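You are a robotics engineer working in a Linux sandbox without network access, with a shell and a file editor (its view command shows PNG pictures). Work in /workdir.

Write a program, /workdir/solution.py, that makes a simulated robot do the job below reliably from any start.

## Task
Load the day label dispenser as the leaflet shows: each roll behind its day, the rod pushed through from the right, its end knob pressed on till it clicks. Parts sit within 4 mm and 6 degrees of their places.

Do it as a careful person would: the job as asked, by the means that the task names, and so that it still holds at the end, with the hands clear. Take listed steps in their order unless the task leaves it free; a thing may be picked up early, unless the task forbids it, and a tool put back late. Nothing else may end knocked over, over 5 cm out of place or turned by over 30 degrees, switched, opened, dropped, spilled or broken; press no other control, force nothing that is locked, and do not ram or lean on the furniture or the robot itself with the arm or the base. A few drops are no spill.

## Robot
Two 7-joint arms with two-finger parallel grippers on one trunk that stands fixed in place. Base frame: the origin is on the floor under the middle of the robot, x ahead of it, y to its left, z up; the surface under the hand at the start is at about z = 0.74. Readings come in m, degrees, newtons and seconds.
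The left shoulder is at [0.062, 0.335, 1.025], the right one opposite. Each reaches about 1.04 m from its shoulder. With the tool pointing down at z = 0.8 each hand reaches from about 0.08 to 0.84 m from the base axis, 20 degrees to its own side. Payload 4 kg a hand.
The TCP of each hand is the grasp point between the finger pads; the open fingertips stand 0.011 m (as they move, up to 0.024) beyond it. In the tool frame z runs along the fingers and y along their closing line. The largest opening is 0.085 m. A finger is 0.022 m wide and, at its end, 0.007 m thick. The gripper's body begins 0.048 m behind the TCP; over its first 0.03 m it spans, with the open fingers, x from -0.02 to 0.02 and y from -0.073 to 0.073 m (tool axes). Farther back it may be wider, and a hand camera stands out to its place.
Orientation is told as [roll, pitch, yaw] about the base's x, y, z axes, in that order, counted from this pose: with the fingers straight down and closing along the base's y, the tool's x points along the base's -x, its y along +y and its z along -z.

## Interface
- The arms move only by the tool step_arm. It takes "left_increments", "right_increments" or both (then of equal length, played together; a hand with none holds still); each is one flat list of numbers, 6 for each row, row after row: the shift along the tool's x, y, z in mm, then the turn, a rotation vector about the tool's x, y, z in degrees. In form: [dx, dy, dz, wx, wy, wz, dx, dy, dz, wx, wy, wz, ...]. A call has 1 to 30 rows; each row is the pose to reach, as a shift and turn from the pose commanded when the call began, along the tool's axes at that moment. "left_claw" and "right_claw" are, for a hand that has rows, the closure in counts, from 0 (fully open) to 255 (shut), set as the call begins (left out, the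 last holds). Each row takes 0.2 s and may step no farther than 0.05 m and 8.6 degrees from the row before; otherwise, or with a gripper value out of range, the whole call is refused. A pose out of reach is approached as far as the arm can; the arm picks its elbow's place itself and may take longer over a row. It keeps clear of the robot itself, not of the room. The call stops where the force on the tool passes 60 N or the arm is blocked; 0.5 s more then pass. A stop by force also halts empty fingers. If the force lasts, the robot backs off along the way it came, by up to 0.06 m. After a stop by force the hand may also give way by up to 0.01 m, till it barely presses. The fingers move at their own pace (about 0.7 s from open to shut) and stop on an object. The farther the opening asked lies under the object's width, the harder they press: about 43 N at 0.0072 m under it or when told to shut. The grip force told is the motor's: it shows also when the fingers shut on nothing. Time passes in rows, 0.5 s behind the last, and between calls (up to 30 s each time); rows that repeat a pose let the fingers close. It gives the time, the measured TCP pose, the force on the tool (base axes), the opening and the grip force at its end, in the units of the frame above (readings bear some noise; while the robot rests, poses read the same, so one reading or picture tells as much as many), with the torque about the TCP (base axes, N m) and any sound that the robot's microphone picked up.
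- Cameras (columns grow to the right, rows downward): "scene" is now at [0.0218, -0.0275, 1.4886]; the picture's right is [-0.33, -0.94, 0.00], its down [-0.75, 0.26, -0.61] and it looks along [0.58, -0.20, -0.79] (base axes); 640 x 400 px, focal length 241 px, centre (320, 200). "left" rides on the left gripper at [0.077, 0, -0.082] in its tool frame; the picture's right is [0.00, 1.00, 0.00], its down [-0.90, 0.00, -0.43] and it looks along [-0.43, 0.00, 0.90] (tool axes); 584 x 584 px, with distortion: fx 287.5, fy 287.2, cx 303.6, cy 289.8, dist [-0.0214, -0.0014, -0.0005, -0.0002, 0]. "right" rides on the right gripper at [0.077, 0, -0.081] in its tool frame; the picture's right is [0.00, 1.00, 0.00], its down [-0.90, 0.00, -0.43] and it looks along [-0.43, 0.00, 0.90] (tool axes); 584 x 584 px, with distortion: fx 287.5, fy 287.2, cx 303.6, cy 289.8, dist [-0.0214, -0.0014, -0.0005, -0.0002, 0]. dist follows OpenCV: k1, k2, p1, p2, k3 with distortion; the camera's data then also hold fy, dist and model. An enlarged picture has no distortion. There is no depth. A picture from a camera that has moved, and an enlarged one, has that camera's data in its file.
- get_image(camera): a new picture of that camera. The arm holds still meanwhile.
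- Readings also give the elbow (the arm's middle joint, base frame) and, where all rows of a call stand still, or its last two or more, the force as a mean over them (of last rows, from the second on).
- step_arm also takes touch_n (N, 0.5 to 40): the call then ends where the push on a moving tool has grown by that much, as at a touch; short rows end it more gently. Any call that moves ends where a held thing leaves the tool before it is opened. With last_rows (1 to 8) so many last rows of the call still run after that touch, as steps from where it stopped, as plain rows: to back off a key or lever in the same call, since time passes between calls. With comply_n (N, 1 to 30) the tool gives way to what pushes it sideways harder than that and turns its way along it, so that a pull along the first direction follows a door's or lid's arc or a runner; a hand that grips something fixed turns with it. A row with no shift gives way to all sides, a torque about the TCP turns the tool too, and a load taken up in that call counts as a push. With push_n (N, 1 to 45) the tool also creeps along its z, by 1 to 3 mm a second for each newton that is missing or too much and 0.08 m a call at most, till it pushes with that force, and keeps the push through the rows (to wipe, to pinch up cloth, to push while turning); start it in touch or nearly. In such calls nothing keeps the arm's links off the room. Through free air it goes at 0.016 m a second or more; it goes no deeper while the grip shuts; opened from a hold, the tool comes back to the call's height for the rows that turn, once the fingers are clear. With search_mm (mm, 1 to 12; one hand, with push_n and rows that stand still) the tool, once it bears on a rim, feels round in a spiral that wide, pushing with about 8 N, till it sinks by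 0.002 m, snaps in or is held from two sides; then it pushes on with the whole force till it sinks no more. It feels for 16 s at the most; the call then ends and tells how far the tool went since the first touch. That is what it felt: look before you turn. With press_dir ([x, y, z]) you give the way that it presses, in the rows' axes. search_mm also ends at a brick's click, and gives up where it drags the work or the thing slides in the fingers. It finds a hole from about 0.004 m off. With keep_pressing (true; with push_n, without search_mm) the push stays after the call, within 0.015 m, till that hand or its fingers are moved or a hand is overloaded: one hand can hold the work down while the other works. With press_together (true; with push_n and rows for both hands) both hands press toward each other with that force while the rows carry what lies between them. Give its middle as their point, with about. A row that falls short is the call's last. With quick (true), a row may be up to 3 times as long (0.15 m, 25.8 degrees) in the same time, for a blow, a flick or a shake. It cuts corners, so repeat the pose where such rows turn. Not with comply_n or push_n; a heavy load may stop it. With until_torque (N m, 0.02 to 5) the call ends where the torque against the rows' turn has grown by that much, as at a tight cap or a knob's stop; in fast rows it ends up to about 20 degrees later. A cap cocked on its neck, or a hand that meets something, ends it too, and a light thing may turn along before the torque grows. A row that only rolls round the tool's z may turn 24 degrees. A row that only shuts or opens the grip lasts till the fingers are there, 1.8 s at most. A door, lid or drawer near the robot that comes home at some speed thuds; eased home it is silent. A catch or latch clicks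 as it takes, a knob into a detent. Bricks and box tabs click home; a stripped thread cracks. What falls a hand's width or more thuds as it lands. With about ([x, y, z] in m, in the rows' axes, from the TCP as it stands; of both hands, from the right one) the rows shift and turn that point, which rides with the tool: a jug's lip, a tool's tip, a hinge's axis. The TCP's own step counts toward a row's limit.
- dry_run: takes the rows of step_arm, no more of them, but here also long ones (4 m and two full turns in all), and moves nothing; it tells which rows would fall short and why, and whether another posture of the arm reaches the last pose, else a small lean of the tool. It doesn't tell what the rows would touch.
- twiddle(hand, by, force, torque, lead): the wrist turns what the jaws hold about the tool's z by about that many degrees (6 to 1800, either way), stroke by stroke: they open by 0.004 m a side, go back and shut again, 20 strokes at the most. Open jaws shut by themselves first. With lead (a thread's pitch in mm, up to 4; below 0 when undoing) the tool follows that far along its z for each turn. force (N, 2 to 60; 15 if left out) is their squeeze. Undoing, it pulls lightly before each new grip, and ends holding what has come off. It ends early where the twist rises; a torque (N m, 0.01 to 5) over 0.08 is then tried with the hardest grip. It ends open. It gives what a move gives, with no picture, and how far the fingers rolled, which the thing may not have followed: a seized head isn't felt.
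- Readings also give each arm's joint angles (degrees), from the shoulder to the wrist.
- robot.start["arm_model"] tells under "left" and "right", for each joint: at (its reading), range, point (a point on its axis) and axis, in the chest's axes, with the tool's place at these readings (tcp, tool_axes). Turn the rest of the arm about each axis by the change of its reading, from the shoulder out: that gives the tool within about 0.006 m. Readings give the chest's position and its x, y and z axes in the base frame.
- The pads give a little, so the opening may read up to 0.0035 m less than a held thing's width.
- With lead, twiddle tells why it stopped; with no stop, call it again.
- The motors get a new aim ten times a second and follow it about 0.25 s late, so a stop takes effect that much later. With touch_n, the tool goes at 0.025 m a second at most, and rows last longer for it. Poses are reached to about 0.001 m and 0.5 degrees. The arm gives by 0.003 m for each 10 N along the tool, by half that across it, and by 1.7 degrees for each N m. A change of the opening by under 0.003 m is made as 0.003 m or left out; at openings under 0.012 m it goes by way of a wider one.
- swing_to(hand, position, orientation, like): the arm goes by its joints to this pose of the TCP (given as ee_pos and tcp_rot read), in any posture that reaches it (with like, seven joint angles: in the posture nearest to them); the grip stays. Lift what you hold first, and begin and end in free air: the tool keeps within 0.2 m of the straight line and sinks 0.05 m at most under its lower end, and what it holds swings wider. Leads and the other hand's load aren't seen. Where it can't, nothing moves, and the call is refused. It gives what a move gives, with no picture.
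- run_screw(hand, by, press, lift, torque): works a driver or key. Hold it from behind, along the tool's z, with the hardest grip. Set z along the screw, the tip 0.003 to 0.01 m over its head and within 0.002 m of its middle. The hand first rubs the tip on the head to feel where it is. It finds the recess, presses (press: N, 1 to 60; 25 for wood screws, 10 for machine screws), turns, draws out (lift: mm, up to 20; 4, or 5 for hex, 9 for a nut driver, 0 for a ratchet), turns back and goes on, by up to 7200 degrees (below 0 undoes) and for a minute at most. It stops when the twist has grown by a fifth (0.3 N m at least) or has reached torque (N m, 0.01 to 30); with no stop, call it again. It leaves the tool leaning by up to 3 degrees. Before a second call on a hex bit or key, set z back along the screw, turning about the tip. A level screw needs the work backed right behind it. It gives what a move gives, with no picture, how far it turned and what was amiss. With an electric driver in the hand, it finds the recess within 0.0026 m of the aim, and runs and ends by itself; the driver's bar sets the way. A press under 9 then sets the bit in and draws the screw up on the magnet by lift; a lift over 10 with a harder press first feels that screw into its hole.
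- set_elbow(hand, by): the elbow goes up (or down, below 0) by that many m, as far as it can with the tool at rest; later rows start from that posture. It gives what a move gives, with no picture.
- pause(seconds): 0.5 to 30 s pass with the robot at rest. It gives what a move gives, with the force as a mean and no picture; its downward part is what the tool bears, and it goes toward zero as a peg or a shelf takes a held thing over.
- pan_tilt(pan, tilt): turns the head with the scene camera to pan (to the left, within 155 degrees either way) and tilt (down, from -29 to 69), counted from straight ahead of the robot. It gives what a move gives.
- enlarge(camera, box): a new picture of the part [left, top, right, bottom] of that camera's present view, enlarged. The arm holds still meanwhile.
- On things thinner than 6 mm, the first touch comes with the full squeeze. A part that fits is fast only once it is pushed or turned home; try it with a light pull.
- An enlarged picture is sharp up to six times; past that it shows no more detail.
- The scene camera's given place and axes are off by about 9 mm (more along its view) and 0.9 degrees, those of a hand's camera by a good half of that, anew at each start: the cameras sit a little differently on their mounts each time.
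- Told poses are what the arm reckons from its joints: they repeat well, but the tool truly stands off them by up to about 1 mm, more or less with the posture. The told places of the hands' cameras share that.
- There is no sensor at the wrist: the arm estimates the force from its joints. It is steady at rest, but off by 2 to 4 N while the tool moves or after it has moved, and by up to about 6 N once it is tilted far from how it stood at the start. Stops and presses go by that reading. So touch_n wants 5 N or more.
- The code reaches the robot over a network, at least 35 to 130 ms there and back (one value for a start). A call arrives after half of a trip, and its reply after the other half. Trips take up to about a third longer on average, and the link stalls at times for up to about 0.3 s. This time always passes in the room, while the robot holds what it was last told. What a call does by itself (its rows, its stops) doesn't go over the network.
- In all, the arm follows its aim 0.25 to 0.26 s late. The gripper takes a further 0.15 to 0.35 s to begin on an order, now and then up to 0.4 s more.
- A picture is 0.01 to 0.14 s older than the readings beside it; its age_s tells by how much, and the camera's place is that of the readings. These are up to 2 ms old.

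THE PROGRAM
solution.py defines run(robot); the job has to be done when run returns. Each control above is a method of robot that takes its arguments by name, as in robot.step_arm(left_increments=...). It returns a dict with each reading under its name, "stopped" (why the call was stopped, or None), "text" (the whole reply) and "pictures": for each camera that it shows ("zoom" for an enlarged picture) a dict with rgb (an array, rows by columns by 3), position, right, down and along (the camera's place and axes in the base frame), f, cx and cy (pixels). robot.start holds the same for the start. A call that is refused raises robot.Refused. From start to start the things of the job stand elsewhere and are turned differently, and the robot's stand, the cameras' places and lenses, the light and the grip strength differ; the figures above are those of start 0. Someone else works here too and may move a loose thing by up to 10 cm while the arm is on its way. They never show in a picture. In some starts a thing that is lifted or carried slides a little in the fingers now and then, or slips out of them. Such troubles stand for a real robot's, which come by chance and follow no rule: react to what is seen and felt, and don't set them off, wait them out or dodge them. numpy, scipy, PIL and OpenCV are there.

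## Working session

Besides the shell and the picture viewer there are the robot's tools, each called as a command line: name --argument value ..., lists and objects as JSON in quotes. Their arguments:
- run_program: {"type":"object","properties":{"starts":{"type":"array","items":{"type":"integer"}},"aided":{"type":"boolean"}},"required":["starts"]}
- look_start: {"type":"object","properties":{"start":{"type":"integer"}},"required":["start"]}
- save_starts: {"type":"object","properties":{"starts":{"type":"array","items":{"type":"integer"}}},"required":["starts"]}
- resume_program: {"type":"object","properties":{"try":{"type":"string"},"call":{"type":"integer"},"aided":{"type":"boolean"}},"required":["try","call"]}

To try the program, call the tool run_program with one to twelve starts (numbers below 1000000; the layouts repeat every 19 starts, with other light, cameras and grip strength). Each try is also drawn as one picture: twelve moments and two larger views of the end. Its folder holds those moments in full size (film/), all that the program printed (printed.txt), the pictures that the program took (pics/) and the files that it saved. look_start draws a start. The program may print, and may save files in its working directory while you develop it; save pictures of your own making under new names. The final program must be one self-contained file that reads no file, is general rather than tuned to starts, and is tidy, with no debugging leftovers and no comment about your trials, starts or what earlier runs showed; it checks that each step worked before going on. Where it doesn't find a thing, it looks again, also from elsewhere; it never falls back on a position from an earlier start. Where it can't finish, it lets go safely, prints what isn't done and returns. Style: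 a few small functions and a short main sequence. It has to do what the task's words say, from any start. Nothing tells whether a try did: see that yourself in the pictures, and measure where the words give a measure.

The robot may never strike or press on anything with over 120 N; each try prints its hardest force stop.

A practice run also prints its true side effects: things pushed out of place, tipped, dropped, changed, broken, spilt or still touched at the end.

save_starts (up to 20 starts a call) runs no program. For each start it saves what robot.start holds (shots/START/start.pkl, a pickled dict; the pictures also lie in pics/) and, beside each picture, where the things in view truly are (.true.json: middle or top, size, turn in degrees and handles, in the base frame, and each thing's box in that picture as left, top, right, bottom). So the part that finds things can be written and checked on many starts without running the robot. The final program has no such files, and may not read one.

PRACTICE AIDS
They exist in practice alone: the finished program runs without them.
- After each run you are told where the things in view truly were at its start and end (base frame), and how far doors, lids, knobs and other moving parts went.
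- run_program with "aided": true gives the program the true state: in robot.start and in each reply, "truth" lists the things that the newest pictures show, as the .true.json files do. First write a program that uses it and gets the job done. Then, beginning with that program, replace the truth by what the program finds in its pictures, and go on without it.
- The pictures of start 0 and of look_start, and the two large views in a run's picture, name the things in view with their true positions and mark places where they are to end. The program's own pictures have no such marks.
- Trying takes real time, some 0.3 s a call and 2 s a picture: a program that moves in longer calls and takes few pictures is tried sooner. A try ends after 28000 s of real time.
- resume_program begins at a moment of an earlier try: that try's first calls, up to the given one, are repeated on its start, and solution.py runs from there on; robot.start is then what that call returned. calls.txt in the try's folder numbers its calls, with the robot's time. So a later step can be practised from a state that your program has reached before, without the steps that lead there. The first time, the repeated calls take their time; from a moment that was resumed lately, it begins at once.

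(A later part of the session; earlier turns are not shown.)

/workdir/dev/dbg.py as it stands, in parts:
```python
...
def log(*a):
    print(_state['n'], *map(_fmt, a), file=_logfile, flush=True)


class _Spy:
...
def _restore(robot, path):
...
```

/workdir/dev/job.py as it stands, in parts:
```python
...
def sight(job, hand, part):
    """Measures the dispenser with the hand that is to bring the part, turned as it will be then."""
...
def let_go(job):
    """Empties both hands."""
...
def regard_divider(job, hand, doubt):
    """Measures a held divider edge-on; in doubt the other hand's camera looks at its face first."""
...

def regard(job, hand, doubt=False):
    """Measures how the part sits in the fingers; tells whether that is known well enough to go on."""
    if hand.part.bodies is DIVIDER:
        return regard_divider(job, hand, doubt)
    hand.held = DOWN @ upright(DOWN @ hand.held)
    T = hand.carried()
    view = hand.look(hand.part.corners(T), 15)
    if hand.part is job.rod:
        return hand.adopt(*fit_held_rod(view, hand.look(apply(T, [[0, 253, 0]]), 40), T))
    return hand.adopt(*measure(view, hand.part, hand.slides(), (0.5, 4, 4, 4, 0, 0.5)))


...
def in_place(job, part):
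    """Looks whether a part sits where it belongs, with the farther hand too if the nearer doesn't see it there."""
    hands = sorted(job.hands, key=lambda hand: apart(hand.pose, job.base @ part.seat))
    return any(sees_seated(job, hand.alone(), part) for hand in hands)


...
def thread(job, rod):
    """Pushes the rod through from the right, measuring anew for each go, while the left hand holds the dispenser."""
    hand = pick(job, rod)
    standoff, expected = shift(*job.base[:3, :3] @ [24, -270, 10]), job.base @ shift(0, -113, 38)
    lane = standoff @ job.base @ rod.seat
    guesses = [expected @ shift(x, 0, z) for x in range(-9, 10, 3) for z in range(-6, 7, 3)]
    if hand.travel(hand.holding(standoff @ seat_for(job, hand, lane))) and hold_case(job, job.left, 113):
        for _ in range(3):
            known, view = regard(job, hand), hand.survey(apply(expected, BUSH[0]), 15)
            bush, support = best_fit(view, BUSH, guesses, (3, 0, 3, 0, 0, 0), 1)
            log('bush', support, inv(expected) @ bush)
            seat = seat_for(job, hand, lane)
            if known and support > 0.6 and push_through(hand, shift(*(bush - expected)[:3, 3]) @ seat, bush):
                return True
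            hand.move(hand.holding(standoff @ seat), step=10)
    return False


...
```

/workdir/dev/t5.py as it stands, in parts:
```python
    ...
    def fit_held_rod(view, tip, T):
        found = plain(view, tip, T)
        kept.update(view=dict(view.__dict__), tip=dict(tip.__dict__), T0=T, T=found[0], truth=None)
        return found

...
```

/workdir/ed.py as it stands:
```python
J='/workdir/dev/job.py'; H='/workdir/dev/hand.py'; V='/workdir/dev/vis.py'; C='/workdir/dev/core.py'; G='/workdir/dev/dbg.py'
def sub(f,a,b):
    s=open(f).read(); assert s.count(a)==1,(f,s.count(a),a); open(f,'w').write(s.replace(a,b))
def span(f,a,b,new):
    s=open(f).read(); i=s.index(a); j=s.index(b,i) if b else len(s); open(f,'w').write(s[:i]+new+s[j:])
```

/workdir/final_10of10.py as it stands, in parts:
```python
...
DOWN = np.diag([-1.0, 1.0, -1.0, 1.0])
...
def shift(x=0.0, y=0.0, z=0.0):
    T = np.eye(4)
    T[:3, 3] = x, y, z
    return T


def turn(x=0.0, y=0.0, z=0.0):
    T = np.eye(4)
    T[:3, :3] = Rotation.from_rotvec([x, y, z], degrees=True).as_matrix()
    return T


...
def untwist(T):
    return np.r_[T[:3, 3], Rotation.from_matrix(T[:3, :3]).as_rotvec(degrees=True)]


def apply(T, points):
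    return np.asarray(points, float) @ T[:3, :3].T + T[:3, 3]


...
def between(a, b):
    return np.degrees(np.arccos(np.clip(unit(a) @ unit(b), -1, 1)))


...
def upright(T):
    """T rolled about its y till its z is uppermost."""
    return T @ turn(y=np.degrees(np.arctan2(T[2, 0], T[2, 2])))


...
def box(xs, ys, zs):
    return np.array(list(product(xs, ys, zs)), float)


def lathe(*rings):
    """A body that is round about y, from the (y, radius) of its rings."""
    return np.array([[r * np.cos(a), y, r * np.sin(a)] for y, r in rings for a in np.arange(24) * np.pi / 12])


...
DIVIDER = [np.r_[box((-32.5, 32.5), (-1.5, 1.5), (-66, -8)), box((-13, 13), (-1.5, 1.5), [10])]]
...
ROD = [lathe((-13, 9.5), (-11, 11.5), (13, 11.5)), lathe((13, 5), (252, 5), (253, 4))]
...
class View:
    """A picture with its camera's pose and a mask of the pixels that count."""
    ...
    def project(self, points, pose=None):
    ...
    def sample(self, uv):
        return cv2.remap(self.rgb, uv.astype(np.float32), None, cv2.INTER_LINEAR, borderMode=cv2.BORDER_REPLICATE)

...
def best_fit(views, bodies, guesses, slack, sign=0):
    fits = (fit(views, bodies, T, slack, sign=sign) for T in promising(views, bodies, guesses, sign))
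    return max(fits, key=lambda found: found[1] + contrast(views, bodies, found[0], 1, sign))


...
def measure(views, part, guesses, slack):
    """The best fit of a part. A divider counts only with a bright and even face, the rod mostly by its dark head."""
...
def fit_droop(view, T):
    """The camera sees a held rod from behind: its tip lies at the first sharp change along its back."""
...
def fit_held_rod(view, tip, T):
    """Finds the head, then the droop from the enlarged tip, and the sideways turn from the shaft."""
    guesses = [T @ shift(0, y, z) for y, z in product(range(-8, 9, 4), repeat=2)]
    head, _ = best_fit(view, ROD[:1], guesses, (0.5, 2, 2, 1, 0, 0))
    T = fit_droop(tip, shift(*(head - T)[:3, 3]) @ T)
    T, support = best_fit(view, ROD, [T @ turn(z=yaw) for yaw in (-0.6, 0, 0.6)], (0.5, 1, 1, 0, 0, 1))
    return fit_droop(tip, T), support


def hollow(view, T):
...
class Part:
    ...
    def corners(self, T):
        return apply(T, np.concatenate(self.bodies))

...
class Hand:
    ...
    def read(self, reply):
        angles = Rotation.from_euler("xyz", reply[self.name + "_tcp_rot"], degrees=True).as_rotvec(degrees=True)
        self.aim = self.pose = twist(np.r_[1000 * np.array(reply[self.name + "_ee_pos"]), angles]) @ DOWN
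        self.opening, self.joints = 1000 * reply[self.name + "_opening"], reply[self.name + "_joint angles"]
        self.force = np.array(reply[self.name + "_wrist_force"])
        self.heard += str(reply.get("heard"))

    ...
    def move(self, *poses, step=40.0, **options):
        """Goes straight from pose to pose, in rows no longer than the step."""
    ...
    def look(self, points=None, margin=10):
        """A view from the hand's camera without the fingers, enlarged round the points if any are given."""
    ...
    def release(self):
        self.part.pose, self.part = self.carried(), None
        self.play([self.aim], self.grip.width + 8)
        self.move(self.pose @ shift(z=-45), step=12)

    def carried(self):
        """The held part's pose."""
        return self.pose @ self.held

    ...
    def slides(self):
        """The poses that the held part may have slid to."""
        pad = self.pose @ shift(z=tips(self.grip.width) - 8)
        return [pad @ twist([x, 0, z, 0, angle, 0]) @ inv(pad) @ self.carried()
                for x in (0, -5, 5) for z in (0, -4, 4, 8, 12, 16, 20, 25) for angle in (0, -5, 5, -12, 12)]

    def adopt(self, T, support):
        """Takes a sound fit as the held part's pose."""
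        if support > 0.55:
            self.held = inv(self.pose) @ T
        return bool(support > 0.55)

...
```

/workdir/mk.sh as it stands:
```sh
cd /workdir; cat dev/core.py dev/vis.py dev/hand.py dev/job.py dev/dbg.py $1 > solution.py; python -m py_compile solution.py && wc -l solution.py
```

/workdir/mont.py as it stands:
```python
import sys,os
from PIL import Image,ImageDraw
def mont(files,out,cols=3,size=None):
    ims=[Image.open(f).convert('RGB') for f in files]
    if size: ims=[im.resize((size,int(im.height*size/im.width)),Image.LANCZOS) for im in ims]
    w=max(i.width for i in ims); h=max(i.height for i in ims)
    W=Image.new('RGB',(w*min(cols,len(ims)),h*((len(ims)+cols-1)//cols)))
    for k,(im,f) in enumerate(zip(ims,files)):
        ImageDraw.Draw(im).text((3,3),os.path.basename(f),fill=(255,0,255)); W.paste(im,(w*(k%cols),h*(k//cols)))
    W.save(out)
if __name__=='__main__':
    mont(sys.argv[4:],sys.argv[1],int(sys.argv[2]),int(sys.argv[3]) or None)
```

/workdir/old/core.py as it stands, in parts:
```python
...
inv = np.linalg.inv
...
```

resume_program --try "064_start4013" --call 337 --aided true

```text
start 4013: the program ran to its end; ended at 644 s after 63 calls; force stops 0; side effects: none; picture: runs/067_start4013/film.png
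truly, at the start (base frame, m): label dispenser middle [0.649, -0.075, 0.768], turned -95.0 degrees; roll divider middle [0.602, -0.265, 0.786], turned -71.0 degrees; roll divider middle [0.616, -0.305, 0.786], turned -71.0 degrees; roll divider middle [0.63, -0.344, 0.786], turned -71.0 degrees; roll divider middle [0.643, -0.384, 0.786], turned -71.0 degrees; roll divider middle [0.657, -0.424, 0.786], turned -71.0 degrees; roll divider middle [0.671, -0.463, 0.786], turned -71.0 degrees; monday label roll middle [0.49, 0.023, 0.773], turned -88.0 degrees; tuesday label roll middle [0.491, -0.145, 0.773], turned -88.0 degrees; wednesday label roll middle [0.489, 0.191, 0.773], turned -89.0 degrees; thursday label roll middle [0.49, -0.089, 0.773], turned -89.0 degrees; friday label roll middle [0.489, 0.135, 0.773], turned -88.0 degrees; saturday label roll middle [0.49, -0.033, 0.773], turned -88.0 degrees; sunday label roll middle [0.49, 0.079, 0.773], turned -89.0 degrees; dispenser rod middle [0.784, -0.349, 0.767], turned -170.0 degrees; end knob middle [0.617, 0.224, 0.76], turned -27.0 degrees
truly, at the end (base frame, m): label dispenser middle [0.644, -0.067, 0.768], turned -93.0 degrees; roll divider middle [0.651, -0.143, 0.788], turned -93.0 degrees; roll divider middle [0.657, 0.011, 0.788], turned -93.0 degrees; roll divider middle [0.655, -0.02, 0.788], turned -93.0 degrees; roll divider middle [0.654, -0.051, 0.788], turned -93.0 degrees; roll divider middle [0.653, -0.083, 0.788], turned -93.0 degrees; roll divider middle [0.652, -0.113, 0.788], turned -92.0 degrees; monday label roll middle [0.658, 0.026, 0.775], turned -1.0 degrees; tuesday label roll middle [0.659, -0.005, 0.776], turned 178.0 degrees; wednesday label roll middle [0.656, -0.036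, 0.775], turned 174.0 degrees; thursday label roll middle [0.654, -0.067, 0.775], turned 174.0 degrees; friday label roll middle [0.654, -0.098, 0.776], turned 177.0 degrees; saturday label roll middle [0.65, -0.129, 0.775], turned 174.0 degrees; sunday label roll middle [0.65, -0.16, 0.776], turned 177.0 degrees; dispenser rod middle [0.649, -0.183, 0.81], turned -59.0 degrees; end knob middle [0.617, 0.224, 0.76], turned -27.0 degrees
```

```bash
cd /workdir; cat runs/067_start4013/log.txt; ls runs/067_start4013/film
```

```text
4 choose rod False [right 23 42.0] [805.1 -466.6 766.5 0.00 0.00 10.0]
6 sight right 1.00 [658.4 -74.9 739.8 0.00 0.00 -5.1]
8 hover rod right 23 42.0 1.00 [805.1 -466.0 766.4 0.00 0.00 10.1] [0.12 0.60 -0.02 0.00 0.00 0.07]
10 reach rod [-0.09 0.64 -0.29 0.11 0.00 0.21]
11 grip 22.7
16 reach dispenser [0.37 0.38 0.34 0.00 0.00 -0.02]
17 grip 74.0
19 held rod 0.87 22.7 [-0.06 -0.70 -0.10 -0.17 -0.00 -0.14]
20 bush 1.00 [-0.04 0.00 -0.02 0.00 0.00 0.00]
27 held rod 0.70 22.7 [0.26 0.63 -0.12 1.8 -0.00 0.24]
28 bush 1.00 [0.10 0.00 0.49 0.00 0.00 0.00]
29 TRUE rod off [3.1 -1.36 -6.9] at [639.0 -329.0 772.0] 3.0 94 22.7
35 held rod 0.78 22.7 [-0.33 -1.6 1.8 -19.6 0.00 -1.09]
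36 bush 1.00 [-0.06 -0.00 0.98 0.00 0.00 0.00]
37 TRUE rod off [0.30 -4.2 32.9] at [636.0 -332.0 812.0] -45.0 73 22.7
39 TRUE rod off [-0.62 -4.7 36.4] at [647.0 -192.0 815.0] -48.0 72 22.7
40 TRUE rod off [-1.9 -24.8 71.1] at [654.0 -121.0 851.0] -76.0 52 22.4
41 rod [0 0] 16.0
44 rod [0 -1.30] 15.3
47 rod [0 1.30] 13.3
50 rod [-1.30 0] 14.0
53 TRUE rod off [-3.0 -34.0 82.1] at [654.0 -123.0 862.0] -78.0 45 22.4
54 rod [1.30 0] 8.1
57 TRUE rod off [-4.0 -44.7 92.7] at [656.0 -127.0 871.0] -81.0 39 22.4
58 rod [-1.30 -1.30] 0.72
59 TRUE rod off [-6.4 -68.7 108.5] at [654.0 -142.0 884.0] -83.0 27 22.4
59 home [0.55 7.7 -1.00 -1.10 0.44 -0.61]
61 thread True
00_0s.png
01_34s.png
02_60s.png
03_85s.png
04_131s.png
05_167s.png
06_221s.png
07_274s.png
08_340s.png
09_427s.png
10_535s.png
11_644s.png
```

View /workdir/runs/067_start4013/film.png

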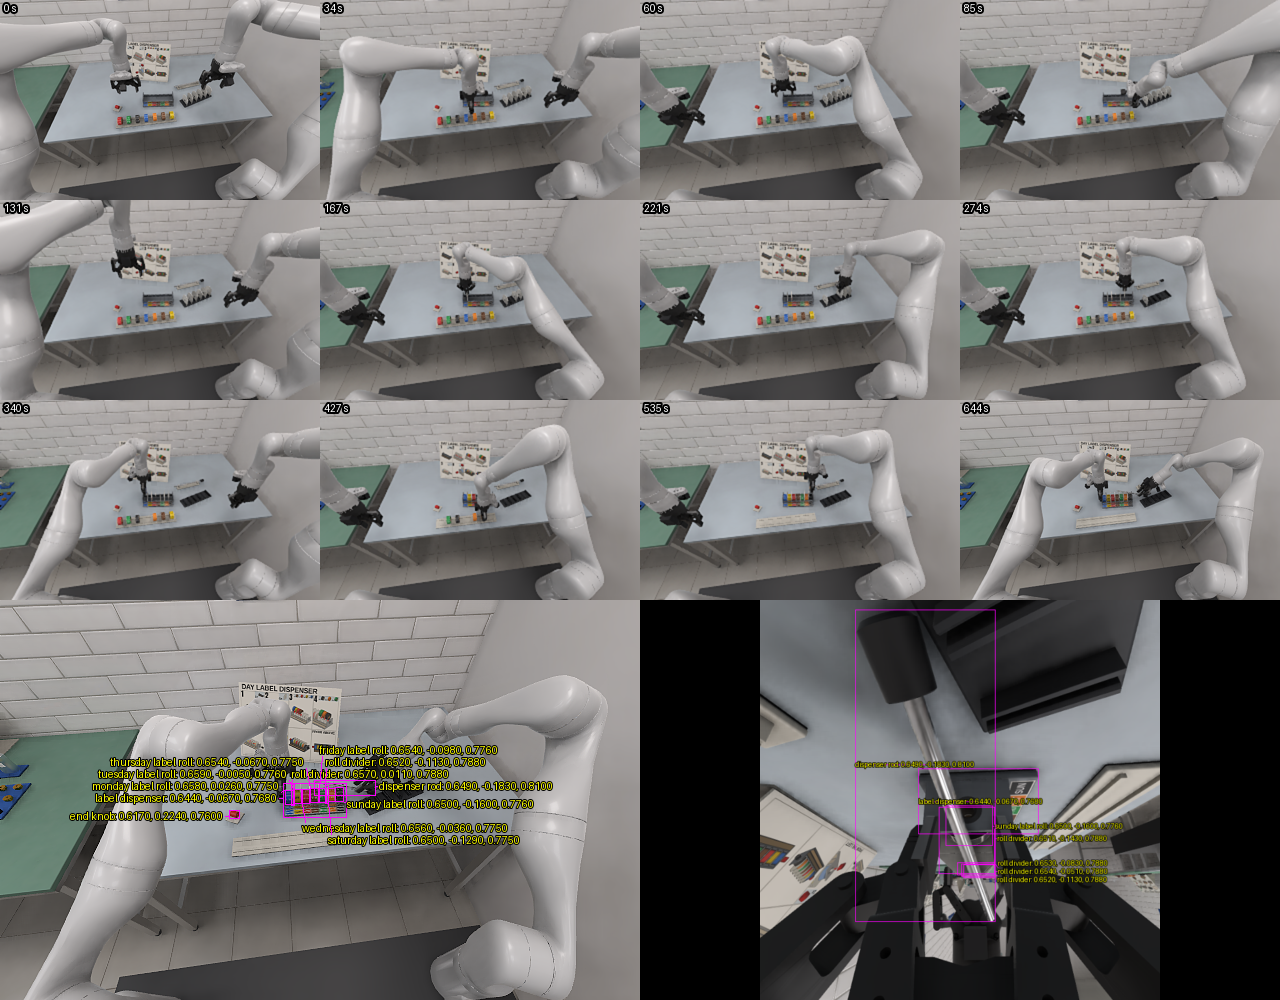

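```bash
cd /workdir; ls runs/067_start4013/pics/*.png | tail -10; python mont.py /tmp/a.png 3 450 $(ls runs/067_start4013/pics/*.png | tail -9)
```

```text
runs/067_start4013/pics/387_zoom.png
runs/067_start4013/pics/398_zoom.png
runs/067_start4013/pics/399_zoom.png
runs/067_start4013/pics/400_zoom.png
runs/067_start4013/pics/406_zoom.png
runs/067_start4013/pics/407_zoom.png
runs/067_start4013/pics/408_zoom.png
runs/067_start4013/pics/415_zoom.png
runs/067_start4013/pics/416_zoom.png
runs/067_start4013/pics/417_zoom.png
```

View /tmp/a.png

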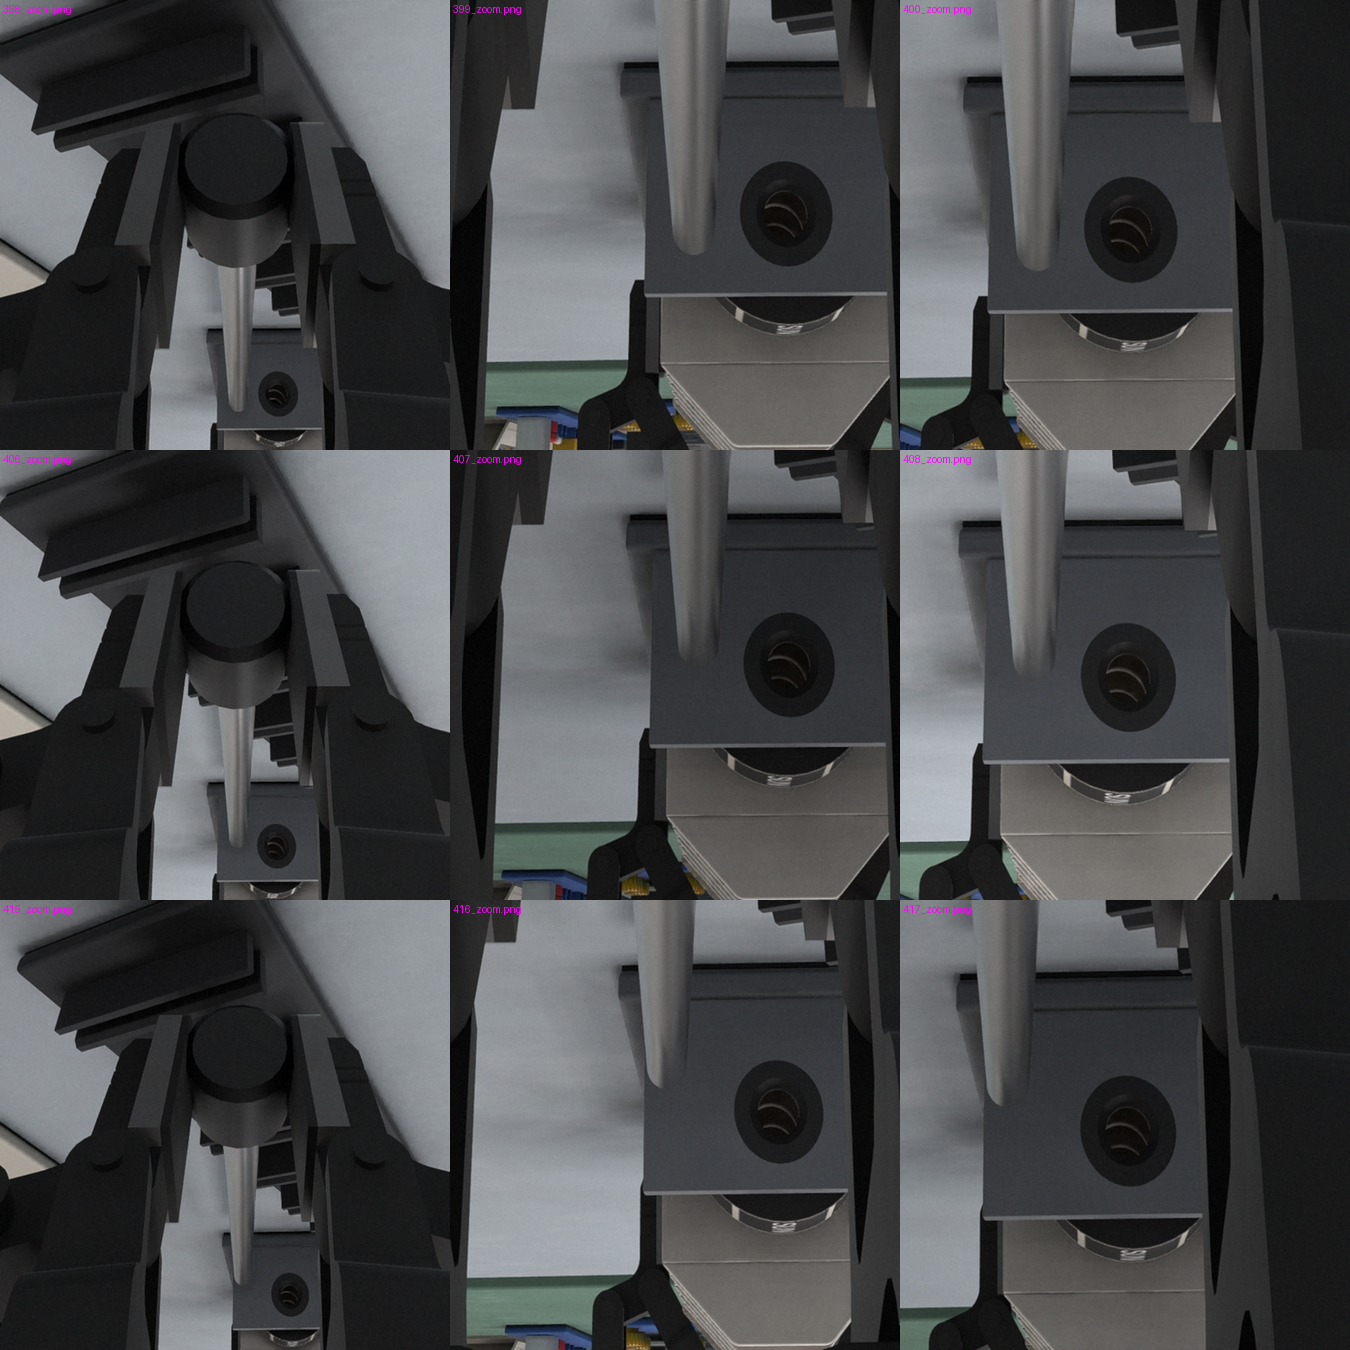

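```bash
cd /workdir; cat > rodset.py <<'EOF'
import sys, pickle, json, glob, os, numpy as np, cv2
src = ''.join(open(f'dev/{n}.py').read() for n in ('core','vis','hand','job'))
exec(src); log=lambda *a: None
np.set_printoptions(precision=2, suppress=True)
k = pickle.load(open(glob.glob('runs/064_start4013/rodcase*.pkl')[0],'rb'))
rel, relpose = inv(k['view']['told']) @ k['T0'], inv(k['view']['told']) @ k['pose']
def load(p):
    d = json.load(open(p[:-4]+'.json')); d = {a: np.array(b) if isinstance(b, list) else b for a,b in d.items()}
    d['rgb'] = cv2.imread(p)[...,::-1]
    return d
cases=[]
for run in sorted(glob.glob('runs/05[2-8]_*')+glob.glob('runs/06[1-7]_*')):
    ps = sorted(glob.glob(run+'/pics/*_zoom.png'))
    num = [int(os.path.basename(p)[:3]) for p in ps]
    for i in range(len(ps)-2):
        if num[i] > 300 and num[i+2]==num[i]+2:
            js = [json.load(open(p[:-4]+'.json')) for p in ps[i:i+3]]
            if js[0]['position']==js[2]['position'] and js[0]['position'][2] < 0.92 and js[0]['along'][2] > -0.8:
                cases.append((run[5:]+f':{num[i]}', load(ps[i]), load(ps[i+1])))
print(len(cases))
out=[]
for name,a,b in cases:
    view, tip = View(a), View(b)
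    T0 = view.told @ rel
    guesses = [T0 @ shift(x, y, z) for x in (-4,0,4) for y, z in product(range(-8, 9, 4), repeat=2)]
    head, s = best_fit(view, ROD[:1], guesses, (3, 2, 2, 1, 0, 0))
    T = shift(*(head - T0)[:3, 3]) @ T0
    T, s2 = best_fit(view, [lathe((13,5),(200,5))], [T @ turn(z=yaw) for yaw in np.arange(-2,2.1,0.4)], (0.5, 0, 0, 0, 0, 1))
    out.append((name,a,b,T))
    print(name, round(s,2), round(s2,2), untwist(inv(T0)@T))
pickle.dump(out, open('/tmp/rodset.pkl','wb'))
EOF
python rodset.py
```

```text
47
052_start1007:395 0.98 0.79 [ 1.73 -7.61 -0.14 -0.   -0.    0.01]
052_start1008:390 0.99 0.79 [-2.26 -0.12  3.95 -0.    0.   -0.7 ]
052_start1009:383 0.99 0.84 [-4.8   6.98 -6.71 -0.   -0.   -0.16]
052_start1011:414 0.89 0.81 [ 6.6  -7.93  5.82  0.   -0.   -0.84]
052_start1013:388 0.96 0.73 [ 5.9   3.34  2.28  0.   -0.   -0.49]
052_start1014:387 0.99 0.82 [ 2.29  4.17 -3.23  0.    0.   -0.67]
052_start1015:396 0.99 0.8 [-2.97 -6.27  7.18 -0.    0.   -0.82]
053_start1016:388 0.95 0.88 [ 2.06  5.07  0.24  0.   -0.   -0.59]
053_start1017:388 1.0 0.76 [-1.29 -4.06  0.31  0.   -0.    0.18]
053_start1018:396 0.94 0.75 [ 1.02 -0.46  1.87 -0.    0.   -0.2 ]
053_start1020:407 1.0 0.85 [ 0.59 -6.82  2.5   0.    0.    0.18]
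053_start1024:401 0.94 0.72 [ 2.39  0.18  4.99 -0.   -0.   -0.29]
053_start1025:408 0.99 0.82 [ 2.34 -6.54  2.29  0.   -0.    0.12]
054_start2001:392 0.98 0.75 [-4.63  5.62 -2.36  0.    0.   -0.51]
054_start2002:391 0.62 0.78 [ 8.24 -4.61  2.08  0.    0.   -0.77]
054_start2004:388 0.99 0.79 [-1.32  3.47  2.06 -0.    0.   -0.56]
054_start2005:387 0.95 0.86 [-1.02  7.69 -0.4  -0.   -0.   -1.19]
054_start2006:388 0.98 0.83 [ 0.73  5.21 -3.59  0.    0.   -0.11]
054_start2007:424 0.99 0.82 [-3.58 -1.88 -0.26  0.    0.   -0.61]
054_start2008:397 0.96 0.75 [ 4.85 -0.66 -3.67  0.   -0.   -0.51]
054_start2009:382 0.98 0.8 [-1.54 -7.61  4.69  0.    0.    0.14]
054_start2010:390 0.55 0.62 [-7.22 -0.52 -3.74 -0.   -0.    0.36]
055_start2001:390 0.98 0.75 [-4.57  5.8  -2.77 -0.    0.   -0.51]
055_start2011:384 0.96 0.81 [ 2.44  1.76 -1.78  0.    0.   -0.08]
056_start2001:389 0.98 0.73 [-4.81  4.59 -2.43  0.    0.   -0.78]
057_start3002:415 0.98 0.76 [-6.73  1.87 -2.2  -0.    0.   -0.16]
057_start3003:384 0.96 0.7 [-0.73 -4.91 -0.45 -0.    0.   -0.04]
057_start3004:397 0.95 0.77 [ 3.    9.26  6.43  0.    0.   -0.64]
057_start3006:385 0.93 0.88 [-0.01  6.28 -5.96  0.    0.   -0.03]
057_start3007:895 1.0 0.77 [-3.37  5.15  2.18 -0.   -0.   -1.09]
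057_start3008:408 0.99 0.8 [ 3.48 -2.35  5.51  0.   -0.   -0.33]
057_start3009:387 0.98 0.88 [ 0.1  -2.15  4.81  0.   -0.   -0.34]
057_start3010:404 0.96 0.76 [ 5.23  1.14 -6.29  0.   -0.    0.08]
058_start3013:388 0.94 0.77 [ 1.03  0.63  4.27 -0.   -0.    0.11]
058_start3014:392 0.99 0.78 [ 4.62  1.22  4.53  0.   -0.   -1.05]
058_start3015:403 0.98 0.78 [ 0.28  9.06 -5.92  0.    0.   -0.09]
058_start3016:411 0.99 0.88 [ 5.94  3.59  3.09  0.    0.   -0.11]
058_start3017:389 0.99 0.93 [ 1.07  0.25  3.77  0.    0.   -0.15]
058_start3018:390 0.92 0.77 [ 0.16 -3.35  3.86 -0.    0.   -0.53]
058_start3020:465 1.0 0.82 [ 0.8   0.23  3.56  0.    0.   -0.16]
063_start4012:401 0.94 0.87 [ 2.06  2.06 -1.96  0.    0.    0.17]
063_start4013:400 0.96 0.81 [  0.45 -10.07   1.35  -0.    -0.    -0.72]
063_start4013:474 0.98 0.77 [ 0.8  -9.   -0.26 -0.   -0.   -0.5 ]
063_start4014:529 0.99 0.83 [ 5.56  1.82  2.1   0.   -0.    0.37]
063_start4015:392 0.99 0.84 [ 2.01 -5.41  1.78  0.   -0.   -0.18]
063_start4016:398 0.96 0.76 [-0.84  4.3  -1.   -0.    0.    0.13]
067_start4013:398 0.99 0.84 [  0.58 -10.38   0.43   0.    -0.    -0.6 ]
```

```bash
cd /workdir; sed -i "s/if js\[0\]\['position'\]==js\[2\]\['position'\] and js\[0\]\['position'\]\[2\] < 0.92 and js\[0\]\['along'\]\[2\] > -0.8:/if norm(np.subtract(js[0]['position'],js[2]['position']))<0.002 and js[0]['position'][2] < 0.92 and js[0]['along'][2] > -0.8:/" rodset.py; python rodset.py | head -1; cat > rodev.py <<'EOF'
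import sys, pickle, numpy as np, cv2
src = ''.join(open(f'dev/{n}.py').read() for n in ('core','vis','hand','job'))
exec(src); log=lambda *a: None
import matplotlib; matplotlib.use('Agg'); import matplotlib.pyplot as plt
np.set_printoptions(precision=2, suppress=True)
cases = pickle.load(open('/tmp/rodset.pkl','rb'))
angles=np.arange(-10, 7, 0.025)
def old(tip,T):
    poses = [T @ turn(x=a) for a in angles]
    uv = tip.project([apply(G, box(np.arange(-1.5, 1.6, 0.25), [252], [4.9])) for G in poses])
    level = np.log(tip.sample(uv).mean(1) + 10)
    return norm(gaussian_filter1d(level, 4, axis=0, order=1), axis=1)
def new(tip,T,half=50):
    poses = [T @ turn(x=a) for a in angles]
    arc = np.radians(np.linspace(-half, half, 33))
    uv = tip.project([apply(G, np.c_[5*np.sin(arc), 252+0*arc, 5*np.cos(arc)]) for G in poses])
    level = gaussian_filter1d(np.log(tip.sample(uv) + 10), 2, axis=1)
    return norm(gaussian_filter1d(level, 4, axis=0, order=1), axis=2).mean(1)
fig, axs = plt.subplots(10, 8, figsize=(20,14))
for ax,(name,a,b,T) in zip(axs.ravel(),cases):
    tip = View(b)
    ax.plot(angles, old(tip,T), lw=0.8); ax.plot(angles, new(tip,T), lw=0.8); ax.axhline(0.012,c='k',lw=0.4); ax.set_ylim(0,0.05); ax.set_title(name[4:],fontsize=8,pad=1); ax.set_xticks([]); ax.set_yticks([])
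plt.tight_layout(pad=0.2); plt.savefig('/tmp/a.png',dpi=80)
EOF
python rodev.py
```

```text
70Traceback (most recent call last):
  File "/workdir/rodev.py", line 4, in <module>
    import matplotlib; matplotlib.use('Agg'); import matplotlib.pyplot as plt
    ^^^^^^^^^^^^^^^^^
ModuleNotFoundError: No module named 'matplotlib'
```

View /tmp/a.png

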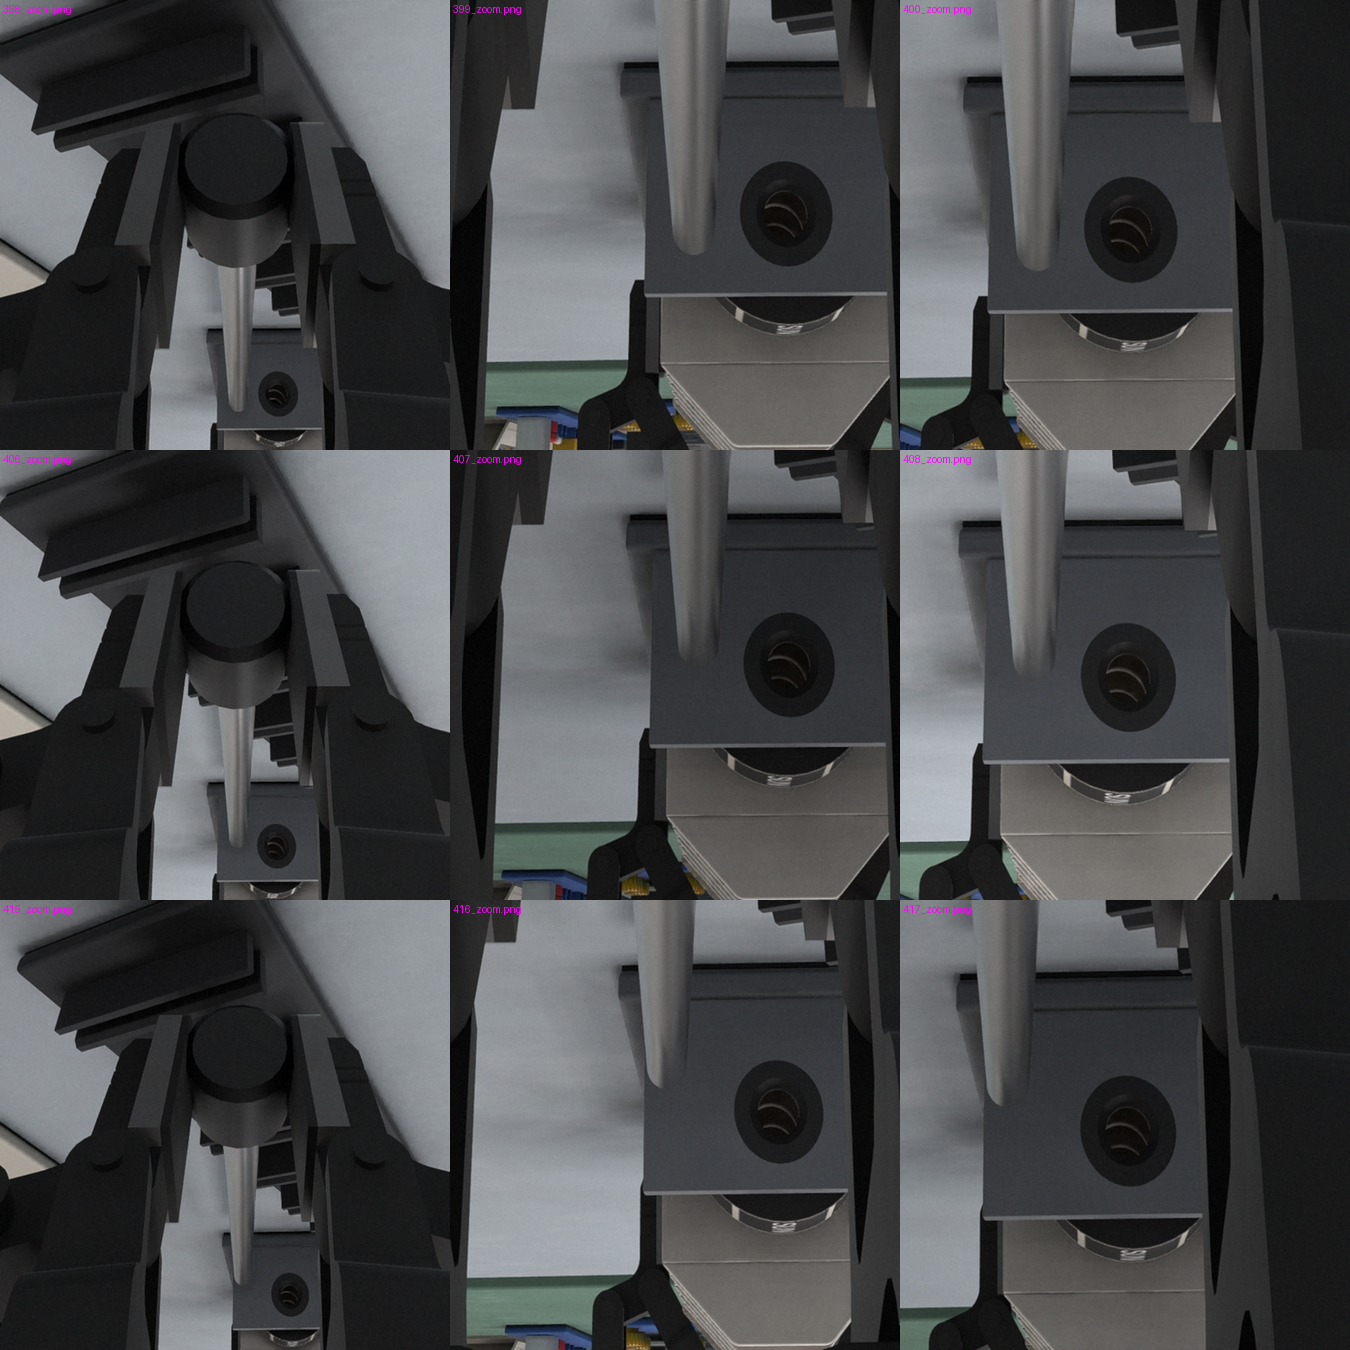

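```bash
cd /workdir; sed -i '/matplotlib/d; /^fig, axs/,$d' rodev.py; cat >> rodev.py <<'EOF'
im = np.full((9*130, 8*190, 3), 255, np.uint8)
for n,(name,a,b,T) in enumerate(cases):
    tip = View(b); x0,y0 = n%8*190, n//8*130
    cv2.rectangle(im,(x0,y0),(x0+188,y0+128),(200,200,200))
    cv2.line(im,(x0,y0+128-int(.012*2400)),(x0+188,y0+128-int(.012*2400)),(150,150,150))
    for c,col in (old(tip,T),(255,0,0)),(new(tip,T),(0,0,255)):
        pts = np.c_[x0+np.linspace(0,188,len(c)), y0+128-c.clip(0,0.05)*2400]
        cv2.polylines(im,[(pts*16).astype(np.int32)],False,col,1,cv2.LINE_AA,4)
    cv2.putText(im,name[:3]+name[9:],(x0+2,y0+12),0,0.4,(0,0,0))
cv2.imwrite('/tmp/b.png',im)
EOF
python rodev.py
```

```text
(no output)
```

View /tmp/b.png

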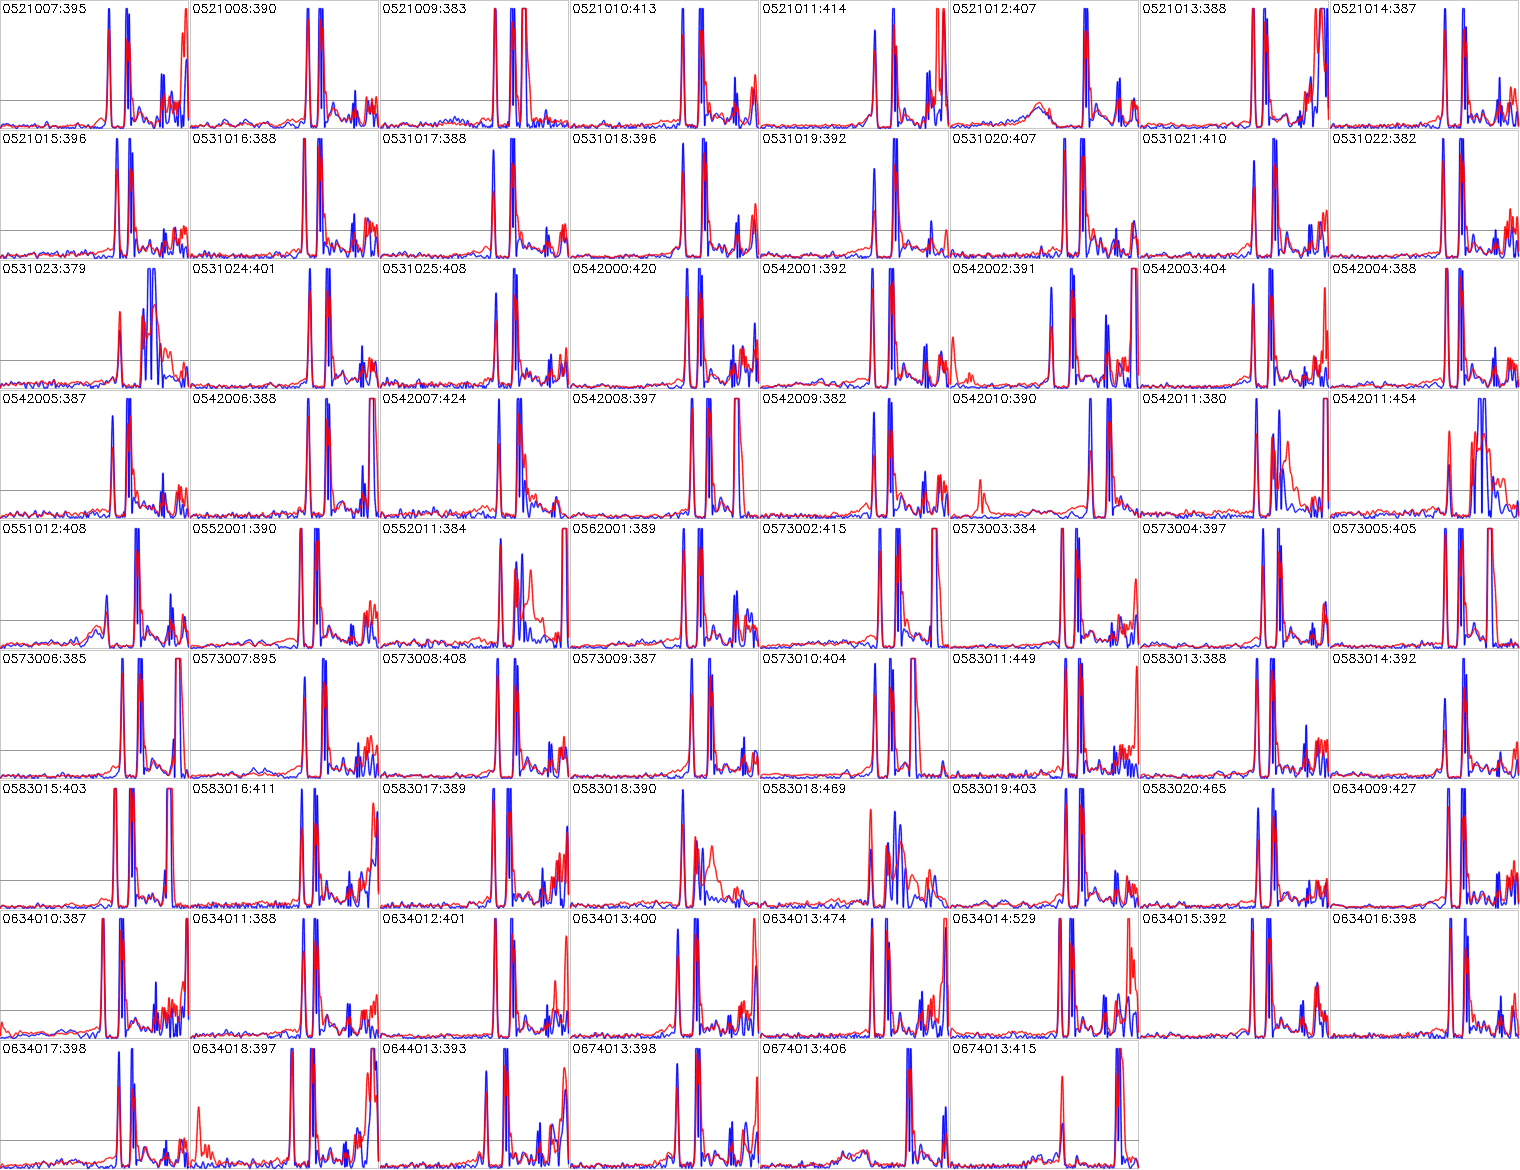

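```bash
cd /workdir; python - <<'EOF'
from ed import *
sub(V,'''    T, support = best_fit(view, ROD, [T @ turn(z=yaw) for yaw in (-0.6, 0, 0.6)], (0.5, 1, 1, 0, 0, 1))
    return fit_droop(tip, T), support
''','''    T, support = best_fit(view, ROD, [T @ turn(z=yaw) for yaw in (-0.6, 0, 0.6)], (0.5, 1, 1, 0, 0, 1))
    found = fit_droop(tip, T)
    return found, support * (between(found[:3, 1], T[:3, 1]) < 2)
''')
sub(J,'''def regard(job, hand, doubt=False):
    """Measures how the part sits in the fingers; tells whether that is known well enough to go on."""
    if hand.part.bodies is DIVIDER:
        return regard_divider(job, hand, doubt)
    hand.held = DOWN @ upright(DOWN @ hand.held)
    T = hand.carried()
    view = hand.look(hand.part.corners(T), 15)
    if hand.part is job.rod:
        return hand.adopt(*fit_held_rod(view, hand.look(apply(T, [[0, 253, 0]]), 40), T))
    return hand.adopt(*measure(view, hand.part, hand.slides(), (0.5, 4, 4, 4, 0, 0.5)))
''','''def regard_rod(hand):
    """Measures the held rod at two heights: a tip that mirrors the wall behind it is missed, and seems to be higher."""
    fits = []
    for rise in (12, -12):
        hand.move(shift(z=rise) @ hand.aim, step=6)
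        T = hand.carried()
        T, support = fit_held_rod(hand.look(hand.part.corners(T), 15), hand.look(apply(T, [[0, 253, 0]]), 40), T)
        log('droop', support, inv(hand.carried()) @ T)
        fits.append((inv(hand.pose) @ T, support))
    held, support = min(fits, key=lambda found: (found[1] <= 0.55, (hand.pose @ found[0])[2, 1]))
    return hand.adopt(hand.pose @ held, support)


def regard(job, hand, doubt=False):
    """Measures how the part sits in the fingers; tells whether that is known well enough to go on."""
    if hand.part.bodies is DIVIDER:
        return regard_divider(job, hand, doubt)
    hand.held = DOWN @ upright(DOWN @ hand.held)
    if hand.part is job.rod:
        return regard_rod(hand)
    view = hand.look(hand.part.corners(hand.carried()), 15)
    return hand.adopt(*measure(view, hand.part, hand.slides(), (0.5, 4, 4, 4, 0, 0.5)))
''')
sub(J,'''            if known and support > 0.6 and push_through(hand, shift(*(bush - expected)[:3, 3]) @ seat, bush):
                return True
''','''            if known and support > 0.6 and push_through(hand, shift(*(bush - expected)[:3, 3]) @ seat, bush):
                job.left.release()
                sight(job, hand, rod)
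                return in_place(job, replace(rod, bodies=ROD[:1]))
''')
EOF
cat > dev/t6.py <<'EOF'


def run(robot):
    job = _restore(_Spy(robot), '/workdir/runs/064_start4013/state337.pkl')
    global push_through
    push, count = push_through, []

    def push_through(hand, seat, bush):
        count.append(0)
        if len(count) < 3:
            hand.held = hand.held @ turn(x=2 if len(count) == 1 else -2)
        return push(hand, seat, bush)

    log('thread', thread(job, job.rod))
    let_go(job)
EOF
sh mk.sh dev/t6.py
```

```text
1732 solution.py
```

resume_program --try "064_start4013" --call 337 --aided true

```text
start 4013: the program ran to its end; ended at 641 s after 63 calls; force stops 0; side effects: none; picture: runs/068_start4013/film.png
truly, at the start (base frame, m): label dispenser middle [0.649, -0.075, 0.768], turned -95.0 degrees; roll divider middle [0.602, -0.265, 0.786], turned -71.0 degrees; roll divider middle [0.616, -0.305, 0.786], turned -71.0 degrees; roll divider middle [0.63, -0.344, 0.786], turned -71.0 degrees; roll divider middle [0.643, -0.384, 0.786], turned -71.0 degrees; roll divider middle [0.657, -0.424, 0.786], turned -71.0 degrees; roll divider middle [0.671, -0.463, 0.786], turned -71.0 degrees; monday label roll middle [0.49, 0.023, 0.773], turned -88.0 degrees; tuesday label roll middle [0.491, -0.145, 0.773], turned -88.0 degrees; wednesday label roll middle [0.489, 0.191, 0.773], turned -89.0 degrees; thursday label roll middle [0.49, -0.089, 0.773], turned -89.0 degrees; friday label roll middle [0.489, 0.135, 0.773], turned -88.0 degrees; saturday label roll middle [0.49, -0.033, 0.773], turned -88.0 degrees; sunday label roll middle [0.49, 0.079, 0.773], turned -89.0 degrees; dispenser rod middle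 [0.784, -0.349, 0.767], turned -170.0 degrees; end knob middle [0.617, 0.224, 0.76], turned -27.0 degrees
truly, at the end (base frame, m): label dispenser middle [0.646, -0.067, 0.768], turned -94.0 degrees; roll divider middle [0.652, -0.145, 0.788], turned -94.0 degrees; roll divider middle [0.662, 0.009, 0.788], turned -94.0 degrees; roll divider middle [0.657, -0.052, 0.788], turned -94.0 degrees; roll divider middle [0.655, -0.083, 0.788], turned -94.0 degrees; roll divider middle [0.653, -0.114, 0.788], turned -93.0 degrees; monday label roll middle [0.662, 0.026, 0.776], turned 176.0 degrees; tuesday label roll middle [0.659, -0.005, 0.775], turned 172.0 degrees; wednesday label roll middle [0.659, -0.037, 0.776], turned 176.0 degrees; thursday label roll middle [0.657, -0.067, 0.776], turned 177.0 degrees; friday label roll middle [0.654, -0.098, 0.776], turned 176.0 degrees; saturday label roll middle [0.654, -0.129, 0.776], turned 176.0 degrees; sunday label roll middle [0.65, -0.161, 0.776], turned 176.0 degrees; dispenser rod middle [0.655, -0.074, 0.777], turned -4.0 degrees; end knob middle [0.617, 0.224, 0.76], turned -27.0 degrees; divider stand middle [0.637, -0.365, 0.751], turned -71.0 degrees
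```

```bash
cd /workdir; cat runs/068_start4013/log.txt
```

```text
4 choose rod False [right 23 42.0] [805.1 -466.6 766.5 0.00 0.00 10.0]
6 sight right 1.00 [658.2 -75.0 739.7 0.00 0.00 -5.1]
8 hover rod right 23 42.0 1.00 [805.2 -466.1 766.4 0.00 0.00 10.1] [0.21 0.52 -0.07 0.00 0.00 0.06]
10 reach rod [0.11 -0.17 -0.29 -0.02 0.05 0.08]
11 grip 22.7
16 reach dispenser [0.80 0.70 -0.32 -0.10 0.10 0.10]
17 grip 74.0
20 droop 0.87 [0.55 -1.7 0.77 -0.20 -0.00 -0.26]
23 droop 0.91 [0.52 -0.67 0.30 -0.10 -0.00 -0.16]
23 held rod 0.87 22.7 [0.55 -1.7 0.77 -0.20 -0.00 -0.26]
24 bush 1.00 [0.42 0.00 0.33 0.00 0.00 0.00]
25 TRUE rod off [-0.32 1.25 -3.9] at [636.0 -327.0 774.0] 0.00 92 22.7
32 droop 0.86 [-0.16 1.41 -0.82 -1.8 0.00 0.28]
35 droop 0.77 [-0.29 1.50 -1.23 1.8 -0.01 0.39]
35 held rod 0.86 22.7 [-0.16 1.41 -0.82 -1.8 0.00 0.28]
36 bush 1.00 [0.28 0.00 0.64 0.00 0.00 0.00]
37 TRUE rod off [-0.06 -0.83 5.1] at [635.0 -329.0 783.0] -10.0 88 22.7
44 droop 0.91 [0.17 -0.94 0.58 1.6 0.00 -0.06]
47 droop 0.88 [0.03 -1.9 1.42 1.37 0.00 -0.08]
47 held rod 0.88 22.7 [0.03 -1.9 1.42 1.37 0.00 -0.08]
48 bush 1.00 [0.28 0.00 0.97 0.00 0.00 0.00]
53 rod [0 0] -1.10
54 home [-0.24 5.9 0.02 -0.05 0.09 0.35]
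61 sight right 1.00 [655.1 -67.1 739.7 0.00 0.00 -3.5]
63 check rod 0.99 [-0.01 0.05 0.00 0.25 0.00 0.17]
63 thread True
```

```bash
cd /workdir; P=runs/063_start4014/pics; python mont.py /tmp/a.png 6 250 $P/100_zoom.png $P/102_zoom.png $P/110_zoom.png $P/114_zoom.png $P/118_left.png $P/119_zoom.png $P/122_zoom.png $P/132_zoom.png $P/135_left.png $P/136_zoom.png $P/141_zoom.png $P/147_zoom.png $P/150_right.png $P/160_left.png $P/170_left.png $P/175_right.png $P/184_left.png $P/191_zoom.png $P/197_right.png $P/201_zoom.png $P/211_zoom.png $P/213_left.png $P/218_zoom.png $P/220_zoom.png $P/227_zoom.png $P/238_zoom.png $P/240_zoom.png $P/241_zoom.png $P/243_zoom.png $P/255_zoom.png
```

```text
(no output)
```

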